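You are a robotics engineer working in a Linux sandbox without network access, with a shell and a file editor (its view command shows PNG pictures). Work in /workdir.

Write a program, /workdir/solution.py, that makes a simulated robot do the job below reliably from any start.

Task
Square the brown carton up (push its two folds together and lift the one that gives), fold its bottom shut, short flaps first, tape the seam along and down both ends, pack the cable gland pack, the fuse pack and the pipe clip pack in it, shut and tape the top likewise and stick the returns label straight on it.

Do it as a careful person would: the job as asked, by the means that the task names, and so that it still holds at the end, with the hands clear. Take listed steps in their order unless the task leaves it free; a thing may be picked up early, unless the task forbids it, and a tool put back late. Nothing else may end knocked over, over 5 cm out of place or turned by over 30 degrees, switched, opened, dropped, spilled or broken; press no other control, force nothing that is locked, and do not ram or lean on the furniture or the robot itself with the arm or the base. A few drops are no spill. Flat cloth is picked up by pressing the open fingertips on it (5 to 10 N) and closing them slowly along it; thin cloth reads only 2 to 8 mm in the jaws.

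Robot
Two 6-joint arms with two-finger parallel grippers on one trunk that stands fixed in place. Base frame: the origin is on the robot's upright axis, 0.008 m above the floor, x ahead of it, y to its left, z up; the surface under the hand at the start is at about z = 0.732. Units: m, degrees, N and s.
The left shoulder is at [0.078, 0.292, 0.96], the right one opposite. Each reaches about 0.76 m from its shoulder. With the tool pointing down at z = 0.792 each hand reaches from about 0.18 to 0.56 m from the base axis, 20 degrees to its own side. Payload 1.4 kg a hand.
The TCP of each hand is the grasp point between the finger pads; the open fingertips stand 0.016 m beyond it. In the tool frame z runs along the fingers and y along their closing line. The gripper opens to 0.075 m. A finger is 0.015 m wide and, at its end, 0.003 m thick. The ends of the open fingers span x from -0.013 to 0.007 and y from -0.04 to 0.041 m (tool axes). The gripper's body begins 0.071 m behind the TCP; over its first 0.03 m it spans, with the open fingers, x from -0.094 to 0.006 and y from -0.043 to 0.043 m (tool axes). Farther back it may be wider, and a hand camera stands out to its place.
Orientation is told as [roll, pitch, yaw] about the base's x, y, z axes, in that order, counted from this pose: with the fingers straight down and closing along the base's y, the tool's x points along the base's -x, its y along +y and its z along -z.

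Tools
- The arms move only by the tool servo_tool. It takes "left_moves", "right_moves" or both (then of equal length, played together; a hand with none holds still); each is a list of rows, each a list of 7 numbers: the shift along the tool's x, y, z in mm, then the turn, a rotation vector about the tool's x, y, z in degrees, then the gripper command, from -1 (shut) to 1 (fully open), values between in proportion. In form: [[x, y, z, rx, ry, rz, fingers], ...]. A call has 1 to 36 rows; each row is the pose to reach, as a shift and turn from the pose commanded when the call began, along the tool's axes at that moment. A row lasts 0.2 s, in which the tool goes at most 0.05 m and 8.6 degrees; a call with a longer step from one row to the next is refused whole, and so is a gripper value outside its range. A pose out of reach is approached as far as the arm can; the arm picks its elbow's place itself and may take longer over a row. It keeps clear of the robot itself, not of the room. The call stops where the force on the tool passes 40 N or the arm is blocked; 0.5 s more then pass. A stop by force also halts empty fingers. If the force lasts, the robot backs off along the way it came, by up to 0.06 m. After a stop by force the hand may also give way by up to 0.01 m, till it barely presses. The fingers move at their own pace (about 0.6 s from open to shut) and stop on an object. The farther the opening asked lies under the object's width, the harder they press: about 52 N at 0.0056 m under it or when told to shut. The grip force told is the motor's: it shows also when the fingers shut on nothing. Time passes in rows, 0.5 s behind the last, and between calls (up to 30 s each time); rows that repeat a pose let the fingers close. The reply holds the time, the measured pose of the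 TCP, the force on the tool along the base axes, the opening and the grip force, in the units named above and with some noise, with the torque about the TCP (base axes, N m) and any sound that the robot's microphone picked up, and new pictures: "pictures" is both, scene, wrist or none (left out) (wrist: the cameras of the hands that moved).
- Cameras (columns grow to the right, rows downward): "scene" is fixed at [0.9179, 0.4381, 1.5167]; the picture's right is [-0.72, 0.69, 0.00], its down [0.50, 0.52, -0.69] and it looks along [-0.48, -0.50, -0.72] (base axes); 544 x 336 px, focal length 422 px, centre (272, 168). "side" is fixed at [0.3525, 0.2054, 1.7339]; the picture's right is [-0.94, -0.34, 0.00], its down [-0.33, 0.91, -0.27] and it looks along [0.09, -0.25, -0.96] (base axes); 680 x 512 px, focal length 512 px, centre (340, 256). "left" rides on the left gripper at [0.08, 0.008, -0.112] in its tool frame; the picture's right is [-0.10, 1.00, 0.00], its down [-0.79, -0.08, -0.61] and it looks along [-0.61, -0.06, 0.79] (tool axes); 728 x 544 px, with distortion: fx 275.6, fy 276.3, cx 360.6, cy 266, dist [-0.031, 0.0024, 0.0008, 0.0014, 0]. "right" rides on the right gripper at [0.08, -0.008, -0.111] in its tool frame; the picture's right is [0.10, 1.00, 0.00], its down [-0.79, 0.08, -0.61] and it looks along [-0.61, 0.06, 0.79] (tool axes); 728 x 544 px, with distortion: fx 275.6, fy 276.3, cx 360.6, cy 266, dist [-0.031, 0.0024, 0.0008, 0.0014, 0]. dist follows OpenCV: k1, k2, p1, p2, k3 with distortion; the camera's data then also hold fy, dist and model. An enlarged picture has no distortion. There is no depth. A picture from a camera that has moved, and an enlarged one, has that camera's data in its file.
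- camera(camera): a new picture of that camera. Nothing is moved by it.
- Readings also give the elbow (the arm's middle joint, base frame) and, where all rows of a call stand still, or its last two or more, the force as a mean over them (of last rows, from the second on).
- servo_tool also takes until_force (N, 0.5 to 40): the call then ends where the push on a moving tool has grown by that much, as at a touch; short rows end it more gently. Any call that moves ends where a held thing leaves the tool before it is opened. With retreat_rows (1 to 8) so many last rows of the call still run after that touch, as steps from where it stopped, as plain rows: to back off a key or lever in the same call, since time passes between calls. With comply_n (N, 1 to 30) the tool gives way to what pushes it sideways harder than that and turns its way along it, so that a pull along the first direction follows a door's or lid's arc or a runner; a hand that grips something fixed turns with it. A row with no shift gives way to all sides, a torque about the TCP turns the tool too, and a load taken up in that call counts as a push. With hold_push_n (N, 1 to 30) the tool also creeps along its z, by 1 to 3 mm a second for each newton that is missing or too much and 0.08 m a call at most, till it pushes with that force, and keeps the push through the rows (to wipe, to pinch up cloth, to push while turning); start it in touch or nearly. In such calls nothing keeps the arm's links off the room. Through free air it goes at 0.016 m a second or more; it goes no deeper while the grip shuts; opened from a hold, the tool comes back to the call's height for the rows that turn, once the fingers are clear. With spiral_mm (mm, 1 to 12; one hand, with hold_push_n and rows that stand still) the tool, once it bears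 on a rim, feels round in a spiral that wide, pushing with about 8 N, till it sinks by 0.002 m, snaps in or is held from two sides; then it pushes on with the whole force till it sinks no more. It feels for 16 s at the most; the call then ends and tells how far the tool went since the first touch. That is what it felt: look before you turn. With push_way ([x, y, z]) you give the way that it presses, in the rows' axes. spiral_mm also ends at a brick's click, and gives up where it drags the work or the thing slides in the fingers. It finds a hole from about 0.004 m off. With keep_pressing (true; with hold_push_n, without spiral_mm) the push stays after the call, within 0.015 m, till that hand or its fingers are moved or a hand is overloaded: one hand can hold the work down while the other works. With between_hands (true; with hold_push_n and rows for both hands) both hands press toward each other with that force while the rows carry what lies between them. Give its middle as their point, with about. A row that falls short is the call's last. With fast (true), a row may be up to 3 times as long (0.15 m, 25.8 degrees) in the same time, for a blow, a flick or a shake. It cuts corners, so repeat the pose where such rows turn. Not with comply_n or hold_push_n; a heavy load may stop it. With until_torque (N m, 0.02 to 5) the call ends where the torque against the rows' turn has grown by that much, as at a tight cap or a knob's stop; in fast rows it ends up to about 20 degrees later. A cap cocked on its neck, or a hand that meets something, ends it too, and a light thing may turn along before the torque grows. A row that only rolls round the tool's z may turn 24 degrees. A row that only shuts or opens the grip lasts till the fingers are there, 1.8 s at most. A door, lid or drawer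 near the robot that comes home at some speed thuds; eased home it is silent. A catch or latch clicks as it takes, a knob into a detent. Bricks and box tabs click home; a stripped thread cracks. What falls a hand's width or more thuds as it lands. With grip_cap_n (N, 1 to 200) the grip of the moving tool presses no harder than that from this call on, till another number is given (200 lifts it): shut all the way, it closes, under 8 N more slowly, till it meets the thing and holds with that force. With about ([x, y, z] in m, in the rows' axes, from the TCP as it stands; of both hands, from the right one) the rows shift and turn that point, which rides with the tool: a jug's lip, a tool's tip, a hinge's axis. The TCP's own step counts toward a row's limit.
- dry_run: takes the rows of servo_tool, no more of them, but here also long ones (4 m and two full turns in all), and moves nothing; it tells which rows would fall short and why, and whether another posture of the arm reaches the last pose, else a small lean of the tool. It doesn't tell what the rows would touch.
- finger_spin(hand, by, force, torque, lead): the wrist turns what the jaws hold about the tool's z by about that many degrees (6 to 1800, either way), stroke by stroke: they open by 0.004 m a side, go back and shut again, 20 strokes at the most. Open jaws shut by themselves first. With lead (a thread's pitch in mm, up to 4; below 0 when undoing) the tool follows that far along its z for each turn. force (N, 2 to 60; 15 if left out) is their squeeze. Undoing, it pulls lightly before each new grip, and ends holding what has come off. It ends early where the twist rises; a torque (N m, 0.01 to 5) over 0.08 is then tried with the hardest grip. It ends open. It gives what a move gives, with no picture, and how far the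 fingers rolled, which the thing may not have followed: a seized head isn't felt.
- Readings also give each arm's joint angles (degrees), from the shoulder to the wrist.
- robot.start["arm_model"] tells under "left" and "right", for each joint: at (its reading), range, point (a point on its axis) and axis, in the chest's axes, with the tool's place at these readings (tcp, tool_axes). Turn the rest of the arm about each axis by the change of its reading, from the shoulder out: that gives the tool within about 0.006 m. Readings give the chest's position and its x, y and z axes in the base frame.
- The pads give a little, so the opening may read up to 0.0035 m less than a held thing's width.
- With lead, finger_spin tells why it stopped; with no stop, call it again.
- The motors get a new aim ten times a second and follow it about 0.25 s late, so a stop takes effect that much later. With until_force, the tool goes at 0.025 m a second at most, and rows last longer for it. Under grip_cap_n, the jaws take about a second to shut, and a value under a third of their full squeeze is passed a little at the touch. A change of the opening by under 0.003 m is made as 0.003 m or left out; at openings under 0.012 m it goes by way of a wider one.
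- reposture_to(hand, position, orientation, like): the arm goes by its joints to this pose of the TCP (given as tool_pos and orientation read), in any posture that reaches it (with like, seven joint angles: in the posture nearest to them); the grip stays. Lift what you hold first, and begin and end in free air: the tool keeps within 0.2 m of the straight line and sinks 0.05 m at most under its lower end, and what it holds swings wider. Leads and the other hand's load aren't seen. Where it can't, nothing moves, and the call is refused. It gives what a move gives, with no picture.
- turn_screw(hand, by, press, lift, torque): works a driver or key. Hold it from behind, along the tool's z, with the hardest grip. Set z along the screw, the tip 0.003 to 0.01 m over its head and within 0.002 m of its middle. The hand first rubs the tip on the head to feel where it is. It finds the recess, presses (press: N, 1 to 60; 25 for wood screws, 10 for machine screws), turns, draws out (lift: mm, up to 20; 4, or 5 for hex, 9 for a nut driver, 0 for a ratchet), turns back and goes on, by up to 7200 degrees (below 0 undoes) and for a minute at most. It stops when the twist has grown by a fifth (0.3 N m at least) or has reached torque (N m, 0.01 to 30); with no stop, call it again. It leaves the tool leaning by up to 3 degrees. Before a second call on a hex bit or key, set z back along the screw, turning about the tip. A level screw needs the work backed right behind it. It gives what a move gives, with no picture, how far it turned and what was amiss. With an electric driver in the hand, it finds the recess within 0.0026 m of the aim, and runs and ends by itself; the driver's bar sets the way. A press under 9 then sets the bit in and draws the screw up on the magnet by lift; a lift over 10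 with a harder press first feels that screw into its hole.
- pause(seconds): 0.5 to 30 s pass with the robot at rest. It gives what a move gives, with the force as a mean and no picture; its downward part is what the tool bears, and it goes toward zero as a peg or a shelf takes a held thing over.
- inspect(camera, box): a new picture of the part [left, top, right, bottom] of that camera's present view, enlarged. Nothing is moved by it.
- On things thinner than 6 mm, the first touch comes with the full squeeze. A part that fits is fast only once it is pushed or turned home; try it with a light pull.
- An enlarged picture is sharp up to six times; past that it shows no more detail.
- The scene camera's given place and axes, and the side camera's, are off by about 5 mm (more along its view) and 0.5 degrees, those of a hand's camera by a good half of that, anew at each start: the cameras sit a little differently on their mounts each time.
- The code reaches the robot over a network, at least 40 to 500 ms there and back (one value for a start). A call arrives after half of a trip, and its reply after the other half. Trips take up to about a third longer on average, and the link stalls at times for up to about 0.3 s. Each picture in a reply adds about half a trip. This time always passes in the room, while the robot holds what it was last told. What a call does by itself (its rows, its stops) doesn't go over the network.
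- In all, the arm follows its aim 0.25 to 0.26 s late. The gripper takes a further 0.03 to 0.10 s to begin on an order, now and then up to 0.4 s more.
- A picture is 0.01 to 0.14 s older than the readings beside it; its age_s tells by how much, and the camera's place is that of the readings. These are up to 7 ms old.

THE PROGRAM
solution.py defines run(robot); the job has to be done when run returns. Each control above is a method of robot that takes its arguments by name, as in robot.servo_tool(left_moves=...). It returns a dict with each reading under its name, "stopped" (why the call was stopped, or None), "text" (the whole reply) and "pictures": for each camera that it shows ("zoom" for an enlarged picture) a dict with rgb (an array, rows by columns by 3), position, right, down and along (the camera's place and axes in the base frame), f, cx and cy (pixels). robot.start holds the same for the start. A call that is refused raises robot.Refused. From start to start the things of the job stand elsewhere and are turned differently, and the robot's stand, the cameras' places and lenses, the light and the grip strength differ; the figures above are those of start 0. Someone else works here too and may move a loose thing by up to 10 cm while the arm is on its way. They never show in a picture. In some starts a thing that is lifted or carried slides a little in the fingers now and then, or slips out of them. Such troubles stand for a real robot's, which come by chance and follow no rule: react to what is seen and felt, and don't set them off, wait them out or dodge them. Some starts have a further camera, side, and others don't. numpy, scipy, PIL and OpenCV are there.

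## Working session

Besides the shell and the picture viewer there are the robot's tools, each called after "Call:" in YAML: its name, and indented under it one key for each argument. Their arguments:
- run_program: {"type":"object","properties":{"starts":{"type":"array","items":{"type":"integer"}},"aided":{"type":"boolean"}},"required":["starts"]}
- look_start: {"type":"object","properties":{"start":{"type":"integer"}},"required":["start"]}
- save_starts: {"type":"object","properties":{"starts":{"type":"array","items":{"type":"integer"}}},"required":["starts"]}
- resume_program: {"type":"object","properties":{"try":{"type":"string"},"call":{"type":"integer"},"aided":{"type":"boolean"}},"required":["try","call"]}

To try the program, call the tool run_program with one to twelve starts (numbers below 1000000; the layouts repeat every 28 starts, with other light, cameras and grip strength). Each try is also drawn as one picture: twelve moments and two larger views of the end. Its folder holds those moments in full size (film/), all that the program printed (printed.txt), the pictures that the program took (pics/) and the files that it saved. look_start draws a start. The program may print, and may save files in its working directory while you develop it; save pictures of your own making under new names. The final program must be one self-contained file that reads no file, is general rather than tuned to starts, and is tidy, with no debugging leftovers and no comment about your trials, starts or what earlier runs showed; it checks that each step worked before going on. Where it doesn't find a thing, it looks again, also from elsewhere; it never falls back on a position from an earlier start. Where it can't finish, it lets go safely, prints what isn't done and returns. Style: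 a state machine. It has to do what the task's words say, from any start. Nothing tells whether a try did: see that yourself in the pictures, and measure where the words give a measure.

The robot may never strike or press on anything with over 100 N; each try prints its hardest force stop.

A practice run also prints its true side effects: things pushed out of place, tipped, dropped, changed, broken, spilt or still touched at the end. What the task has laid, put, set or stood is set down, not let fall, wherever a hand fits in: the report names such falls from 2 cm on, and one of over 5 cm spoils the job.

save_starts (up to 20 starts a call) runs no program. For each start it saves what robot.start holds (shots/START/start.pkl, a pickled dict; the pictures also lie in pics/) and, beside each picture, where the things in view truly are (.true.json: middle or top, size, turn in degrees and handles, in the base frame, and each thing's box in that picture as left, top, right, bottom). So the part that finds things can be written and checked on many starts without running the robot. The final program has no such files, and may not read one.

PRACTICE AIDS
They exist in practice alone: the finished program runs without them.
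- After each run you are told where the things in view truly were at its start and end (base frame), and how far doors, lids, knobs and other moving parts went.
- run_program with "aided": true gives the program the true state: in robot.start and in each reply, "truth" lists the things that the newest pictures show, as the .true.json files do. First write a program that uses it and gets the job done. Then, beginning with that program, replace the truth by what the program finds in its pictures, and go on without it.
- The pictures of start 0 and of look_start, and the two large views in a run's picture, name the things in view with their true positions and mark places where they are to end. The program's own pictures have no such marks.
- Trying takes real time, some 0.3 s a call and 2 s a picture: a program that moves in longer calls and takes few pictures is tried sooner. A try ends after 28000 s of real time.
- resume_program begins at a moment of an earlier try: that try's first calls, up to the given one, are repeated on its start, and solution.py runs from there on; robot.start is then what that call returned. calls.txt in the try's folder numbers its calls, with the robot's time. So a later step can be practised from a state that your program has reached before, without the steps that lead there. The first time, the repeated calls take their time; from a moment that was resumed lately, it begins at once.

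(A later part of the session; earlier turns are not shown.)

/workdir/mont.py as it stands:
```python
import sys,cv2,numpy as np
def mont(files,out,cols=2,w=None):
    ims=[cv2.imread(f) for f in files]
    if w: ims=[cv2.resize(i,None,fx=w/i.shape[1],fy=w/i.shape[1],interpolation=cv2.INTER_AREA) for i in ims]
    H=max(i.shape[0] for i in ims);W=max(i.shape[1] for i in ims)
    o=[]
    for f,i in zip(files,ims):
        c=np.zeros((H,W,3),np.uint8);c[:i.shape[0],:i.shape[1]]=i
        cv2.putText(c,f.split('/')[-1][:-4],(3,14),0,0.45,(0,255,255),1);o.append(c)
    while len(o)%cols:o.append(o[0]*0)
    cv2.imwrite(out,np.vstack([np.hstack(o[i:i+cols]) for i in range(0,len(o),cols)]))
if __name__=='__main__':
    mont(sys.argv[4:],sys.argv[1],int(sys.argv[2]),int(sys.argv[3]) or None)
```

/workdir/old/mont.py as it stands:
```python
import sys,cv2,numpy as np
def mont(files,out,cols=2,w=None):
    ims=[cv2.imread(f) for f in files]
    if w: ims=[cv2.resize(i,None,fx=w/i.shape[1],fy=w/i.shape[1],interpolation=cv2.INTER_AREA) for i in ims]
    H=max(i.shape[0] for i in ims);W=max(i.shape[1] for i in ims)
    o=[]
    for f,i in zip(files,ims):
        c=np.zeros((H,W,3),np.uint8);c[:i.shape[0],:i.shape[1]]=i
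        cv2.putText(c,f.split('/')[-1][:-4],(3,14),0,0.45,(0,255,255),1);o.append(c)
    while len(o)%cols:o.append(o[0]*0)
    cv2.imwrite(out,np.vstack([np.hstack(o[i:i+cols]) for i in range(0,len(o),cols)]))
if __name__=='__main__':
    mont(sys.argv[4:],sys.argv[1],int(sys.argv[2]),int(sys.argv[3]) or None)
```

```bash
cd /workdir && ls && wc -l core.py plan.py see.py room.py step?.py job?.py dev.py
```

```text
cal.pkl
cal2.py
cal3.py
chk.py
core.py
dev.py
dry.py
job0.py
job1.py
job2.py
job3.py
job9.py
last.sh
lay.pkl
lay.py
ld.py
lg
log.pkl
log.txt
map1.py
map2.py
maps.py
mk.py
mont.py
old
p1.py
pics
plan.py
room.py
runs
see.py
shots
show.sh
solution.py
start0
step1.py
step2.py
step3.py
sub.py
t.py
top.py
v
viz.py
   460 core.py
   153 plan.py
   256 see.py
   220 room.py
   170 step1.py
    87 step2.py
    51 step3.py
   216 job0.py
    81 job1.py
    76 job2.py
    91 job3.py
    16 job9.py
   103 dev.py
  1980 total
```

View /workdir/runs/077_start47/film.png

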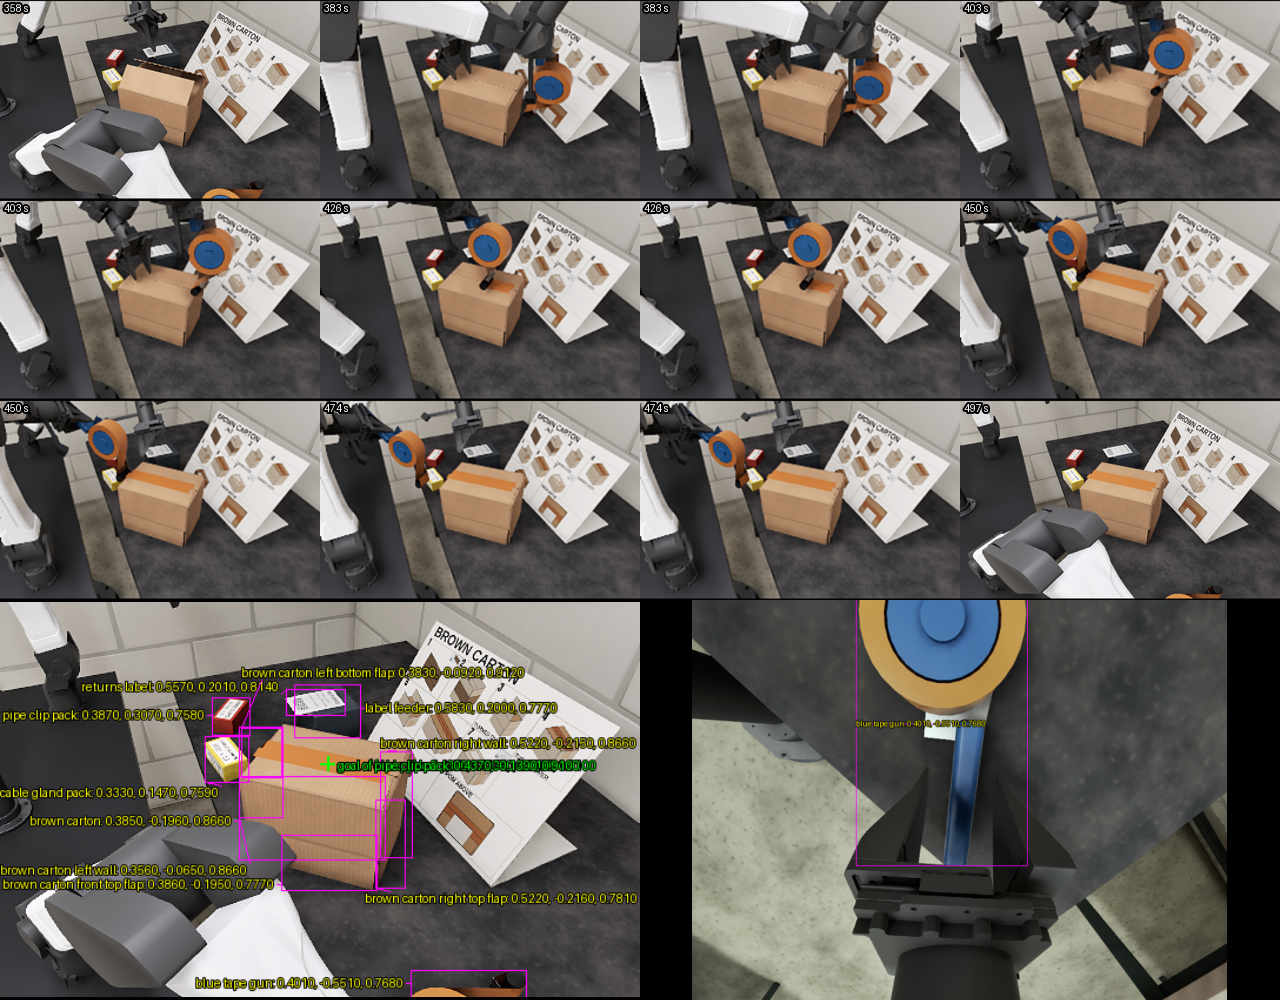

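```bash
cd /workdir && ls runs/077_start47/film runs/077_start47/pics && cat job3.py && cat step3.py
```

```text
runs/077_start47/film:
00_358s.png
01_383s.png
02_383s.png
03_403s.png
04_403s.png
05_426s.png
06_426s.png
07_450s.png
08_450s.png
09_474s.png
10_474s.png
11_497s.png

runs/077_start47/pics:
251_zoom.json
251_zoom.png
254_right.json
254_right.png
281_zoom.json
281_zoom.png
282_zoom.json
282_zoom.png
285_zoom.json
285_zoom.png
286_zoom.json
286_zoom.png
287_left.json
287_left.png
317_zoom.json
317_zoom.png
318_zoom.json
318_zoom.png
329_right.json
329_right.png
335_right.json
335_right.png
336_zoom.json
336_zoom.png
337_zoom.json
337_zoom.png
338_left.json
338_left.png


class Taping(Folding):
    """Taping the seam of whichever end is up."""

    def turn_gun(self):
        """The wrist cannot take the gun in the working hold as it lies, so it is first laid down turned."""
        gun = self.room.gun
        self.home = gun.T
        self.park = self.fetch(self.right, gun, lambda: plan_park(self.right, self.room, self.work))
        self.put(self.right, gun, self.park)
        return self.fold_short_flaps

    def take_gun(self):
        self.fetch(self.right, self.room.gun, lambda: (WORKING_HOLD, WORKING_HOLD, None))
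        return self.cover

    def roll(self, stations, pitch, force=0.0, toward=None):
        """Leads the roller through stations (x, z) of the carton's frame, pressing toward a direction of that frame."""
        B, arm = self.carton.B, self.right
        normals = [] if toward is None else [B[:3, :3] @ toward]
        for x, z in stations:
            arm.correct(normals)
            self.body.go(arm, Way(gun_at(B, x, z, pitch) @ self.room.gun.held, force * sum(normals, 0 * Z)), speed=0.03)
            if arm.gap < 0.01:
                raise Setback('the tape gun has slipped from the hand')
            if np.linalg.norm(arm.error()) > 0.025:
                raise Setback('the roller is off the seam')

    def tape(self):
        body, B = self.body, self.carton.B
        body.travel(self.right, gun_at(B, 0.16, LEG, -35) @ self.room.gun.held, self.obstacles())
        self.feel(self.right, self.room.gun)
        self.roll([(0.14, LEG), (0.134, LEG)], -35)
        self.roll([(ON_WALL, LEG)], -35, 3, -X)
        self.roll([(ON_WALL, z) for z in np.linspace(LEG, 0.042, 7)], -35, 5.5, -X)
        self.roll([(ON_WALL, 0.05)], -35, 1.5, -X)
        self.roll([(0.128, 0.06), (0.127, 0.069), (0.122, 0.072)], -35)
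        self.roll([(0.114, 0.072)], -26)
        self.roll([(0.106, 0.069)], -18)
        self.roll([(0.104, ON_TOP)], -18, 3, -Z)
        self.roll([(x, ON_TOP) for x in np.linspace(0.104, 0.028, 8)], -18, 6.5, -Z)
        self.glances(B[:3, 3], 0.2)
        body.go(self.left, [self.left.goal, backed(self.left.goal, 0.06)], speed=0.06)
        self.rest(self.left, self.obstacles())
        return self.tape_on

    def tape_on(self):
        body, B = self.body, self.locate()
        self.roll([(x, ON_TOP) for x in np.linspace(0.016, -0.104, 11)], -18, 6.5, -Z)
        self.roll([(-0.108, ON_TOP)], -18, 1.5, -Z)
        self.roll([(-0.114, 0.07)], -12)
        self.roll([(-0.126, 0.069)], -4)
        self.roll([(-0.133, 0.06), (-0.133, 0.045)], 5)
        steady = plan_steady(self.left, B, self.room.around(), gun_balls(self.right, self.room.gun, B, [(-0.128, ON_TOP, 5), (-ON_WALL, LEG, 5)])).poses[0]
        body.travel(self.left, backed(steady, 0.03), self.obstacles(), 0)
        body.go(self.left, [steady, Way(steady, -14 * Z)], speed=0.04)
        self.roll([(-ON_WALL, 0.044)], 5, 2.5, X)
        self.roll([(-ON_WALL, z) for z in np.linspace(0.044, LEG, 7)], 5, 5.5, X)
        self.roll([(-ON_WALL, LEG)], 5, 0, X)
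        self.glances(B[:3, 3], 0.2)
        return self.cut

    def cut(self):
        body = self.body
        for x in np.arange(0.14, 0.26, 0.02):
            self.roll([(-x, LEG)], 5)
            if 'snap' in body.heard:
                break
        body.go(self.left, [self.left.goal, backed(self.left.goal, 0.05)], speed=0.06)
        self.rest(self.left, self.obstacles())
        self.put(self.right, self.room.gun, self.park)
        self.locate()

    def cover(self):
        """The left hand shuts both long flaps and stays on them."""
        body, arm, gun, B = self.body, self.left, self.room.gun, self.locate((1, 3))
        R = plan_cover(arm, B, self.room.around(), gun_balls(self.right, gun, B, [(0.03, ON_TOP, -18)])).poses[0, :3, :3]
        body.travel(arm, shifted(covering(B, R, 45).T, 0.05 * Z), self.obstacles(), OPEN)
        body.go(arm, covering(B, R, 40), speed=0.08)
        body.settle(arm, tries=1)
        force = 0
        for angle in (52, 60, 68, 76, 84, 90):
            body.go(arm, covering(B, R, angle, force + 2.5), speed=0.06, rest=1)
            force = min(20, arm.resistance(-Z))
        body.go(arm, covering(B, R, 90, 20), speed=0.06, rest=1)
        if not -0.025 < arm.error()[2] < 0.004:
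            raise Setback('the long flaps do not shut')
        self.carton.upper = SHUT
        self.glimpse()
        return self.tape


# ---------------------------------------------------------------- the tape gun

ON_WALL, ON_TOP, LEG = 0.1255, 0.064, -0.003        # the roller's axis in the carton's frame


def gun_hold(tilt, facing):
    return pose([-0.085, -0.02, 0.02], aim(sin(tilt) * X - cos(tilt) * Z, y=-facing * Y))


WORKING_HOLD = gun_hold(20, 1)


def moving_holds():
    ways = [(tilt, roll) for tilt in range(-20, 51, 10) for roll in (-16, -8, 0, 8, 16)]
    held = np.array([gun_hold(tilt, -1) for tilt, _ in ways])
    return Holds(np.array([turned(T, T[:3, 3], X, roll) for T, (_, roll) in zip(held, ways)]), held,
                 np.array([((tilt - 15) / 40) ** 2 + (roll / 10) ** 2 for tilt, roll in ways]))


def gun_at(B, x, z, pitch):
    """The gun with its roller at a place in the plane of the seam and its handle leading to the left."""
    return B @ at(x * X + z * Z, aim(-Y, x=cos(45 - pitch) * X - sin(45 - pitch) * Z), ROLLER)[0]


def plan_park(arm, room, work):
    """A plan to lay the gun beside the carton, turned so that the arm can take it in the working hold."""
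    spots = places(np.arange(0.26, 0.62, 0.02), np.arange(-0.68, -0.3, 0.02), range(10, 91, 10), room.z)
    around = room.around(room.gun) + [Block(work, (0.3, 0.2, 0.5))]
    outline = np.vstack([disc(0.055, (0, 0.009, 0.02)), ROLLER, HANDLE])
    inset = np.array([room.inset(app(T, [(0, 0, 0), ROLLER, (-0.1, -0.02, 0)])).min() for T in spots])
    cost = (np.exp((0.03 - spacing(spots, outline, around[1:])) / 0.02) + np.exp((0.03 - inset) / 0.015)
            + np.exp((-0.55 - app(inv(room.edge), spots[:, :3, 3])[:, 1]) / 0.02))
    cost = rate_holds(arm, spots @ WORKING_HOLD, around, GUN.gap, cost + np.exp((20 - leeway(arm.sign, spots @ WORKING_HOLD)) / 8))
    best = np.argsort(cost)[:150]
    return plan_carry(arm, room.gun, moving_holds(), spots[best], around, cost[best])


def gun_balls(arm, gun, B, stations):
    """The balls of the arm with the gun at some stations of its run."""
    poses = np.array([gun_at(B, *station) @ WORKING_HOLD for station in stations])
    return gun.burden(copy(arm), WORKING_HOLD).balls(ik(arm.sign, poses)[0], GUN.width).reshape(1, -1, 4)


def plan_steady(arm, B, around, other):
    """A left fingertip holds the carton down while the roller presses on its left end."""
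    R, off = leaning(-Z, 72)
    spots = [app(B, [x, 0.06, 0.0525]) for x in (-0.09, -0.04, 0.02)]
    options = Options(arm, at(spots, R).reshape(-1, 1, 4, 4), [around + carton_blocks(B, SHUT)], 0, np.repeat(off, len(spots)), 1000)
    return options.best(other)
```

```bash
cd /workdir && python3 mont.py v/m.png 3 640 runs/077_start47/pics/{281,282,285,286,317,318,336,337}_zoom.png runs/077_start47/film/11_497s.png
```

```text
(no output)
```

View /workdir/v/m.png

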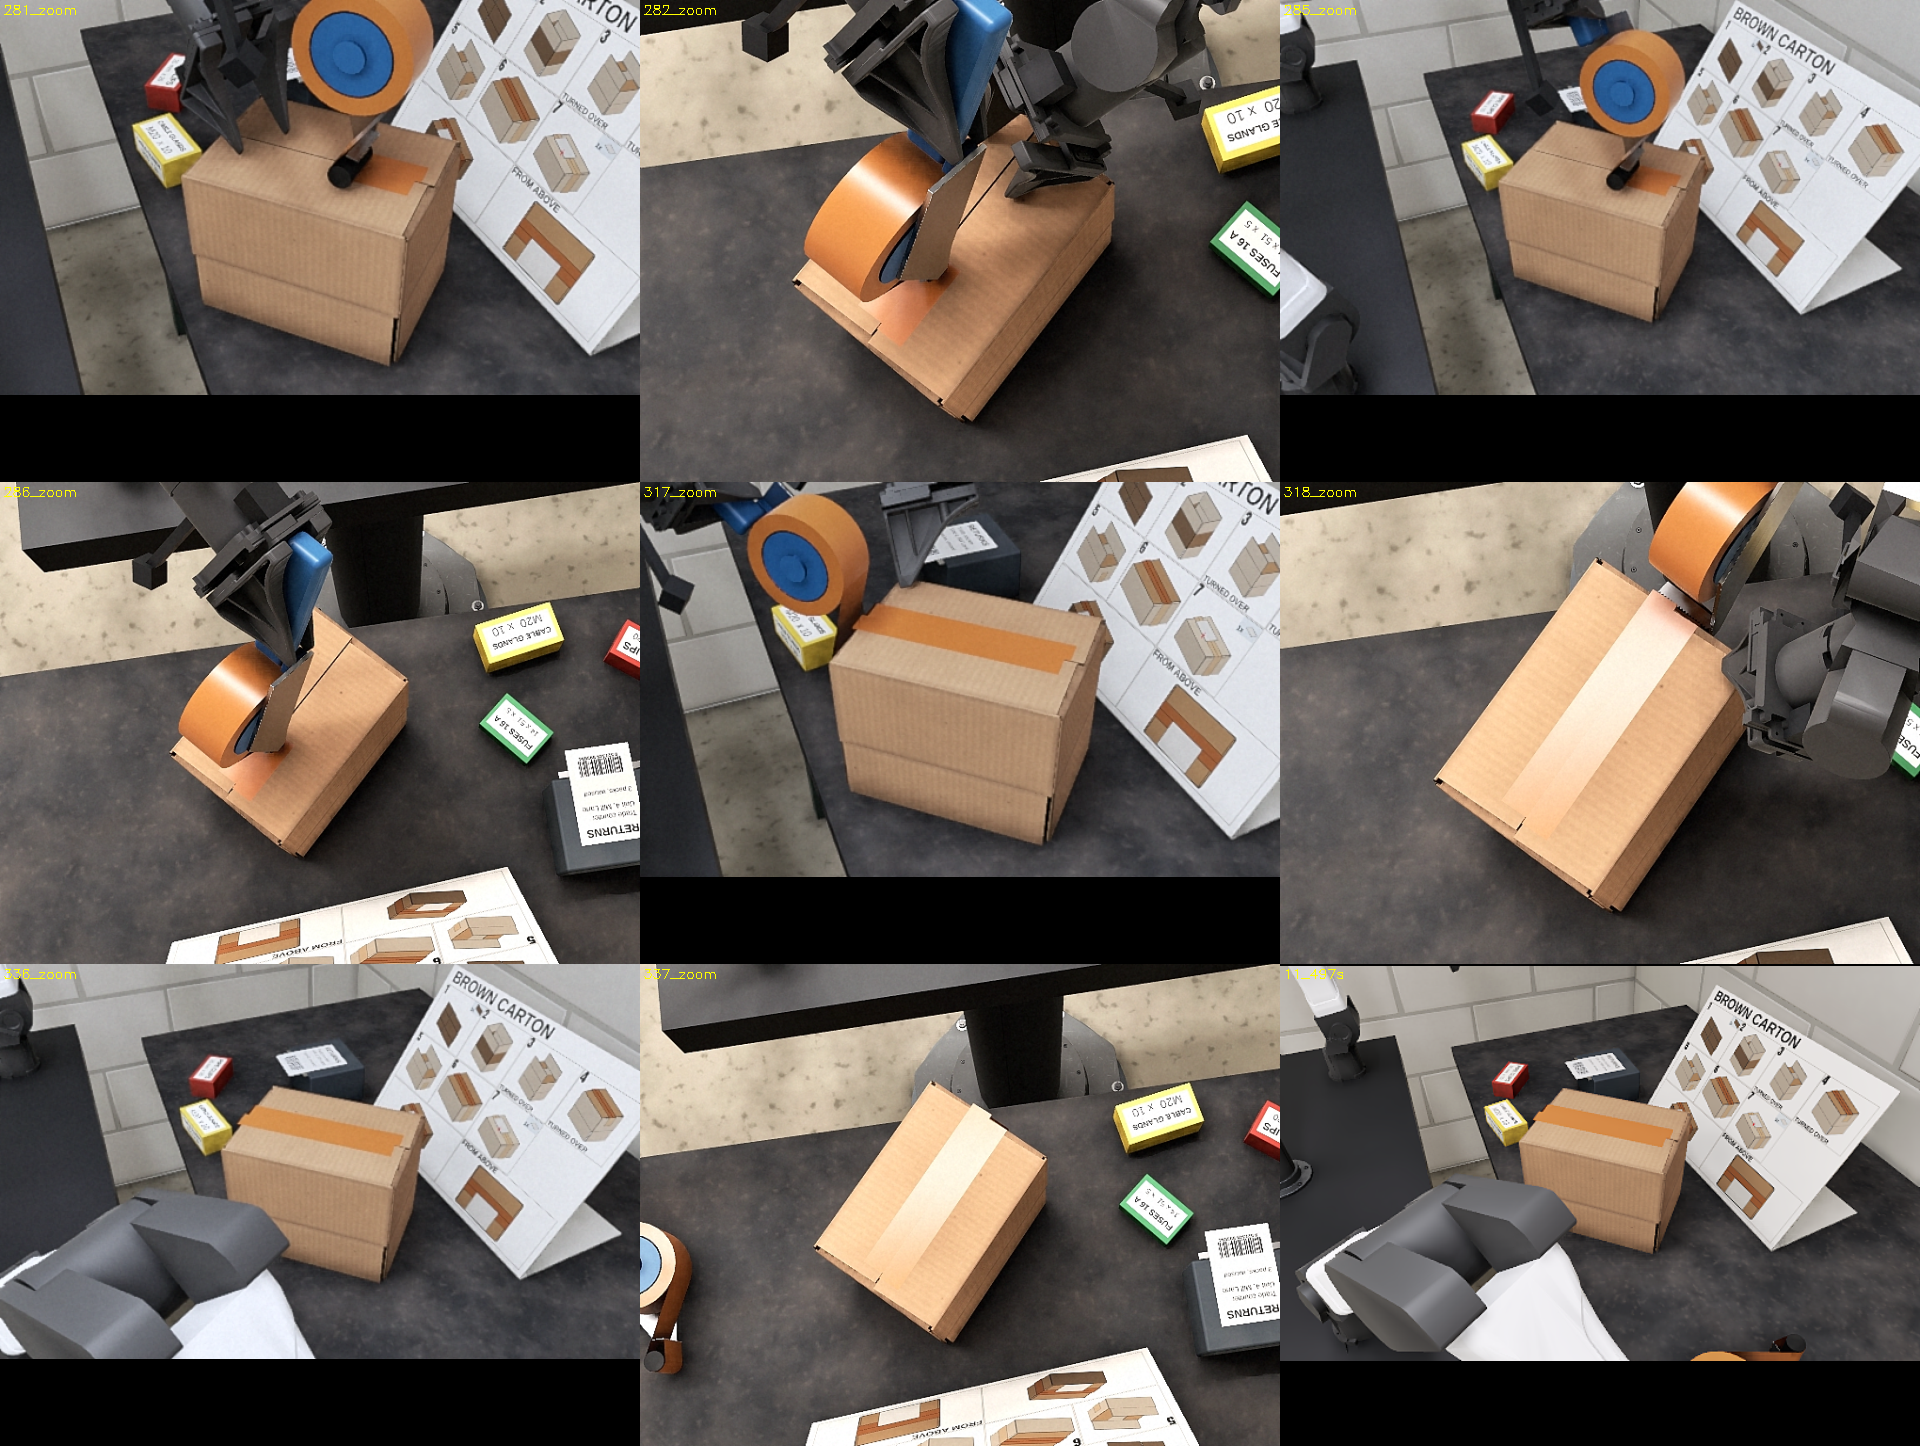

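```bash
cd /workdir && cat lg; ./lg 077_start47 211 240 p e F | cut -c1-5000
```

```text
#!/usr/bin/env python3
"""lg run from to [flags]: log lines between states or call numbers. flags: p position, e error, F force, g gap, l/r one arm, - only events"""
import sys,re,glob
run,a,b=sys.argv[1:4]; fl=(sys.argv[4:] or ['e'])[0]; on=False; last=set(); out=[]; n=0; pw=''
for l in open(glob.glob('runs/'+run.replace('_','_start') +'/log.txt')[0]):
    w=l.split()
    if not w: continue
    if w[0].isdigit(): n=int(w[0])
    if w[0]=='=' and w[2]==a or a.isdigit() and n>=int(a): on=True
    if on and out and (w[0]=='=' and w[2]==b or b.isdigit() and n>int(b)): break
    if not on or w[1:2]==['travel']: continue
    l,_,t=l.strip().partition('#'); t=t.replace('wall ','w').replace('f=','').split(); new=[x for x in t if x not in last or x=='rip']; last=set(t) or last
    if w[0].isdigit():
        if '-' in fl: continue
        l=w[0]+(' '+w[1])*(w[1]!=pw); pw=w[1]
        for m in re.finditer(r'([lr]) (\S+) e (\S+) F (\S+) g (\S+)',' '.join(w)):
            if m[1] in fl or not set('lr')&set(fl): l+=' '+m[1]+' '.join(k*(k!='e')+v for k,v in zip('peFg',m.groups()[1:]) if k in fl)
    out.append(' '.join([l.strip()[:160]]+new).replace('-0,','0,'))
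print(' | '.join(out))Traceback (most recent call last):
  File "/workdir/./lg", line 5, in <module>
    for l in open(glob.glob('runs/'+run.replace('_','_start') +'/log.txt')[0]):
                  ~~~~~~~~~~~~~~~~~~~~~~~~~~~~~~~~~~~~~~~~~~~~~~~~~~~~~~~~^^^
IndexError: list index out of range
```

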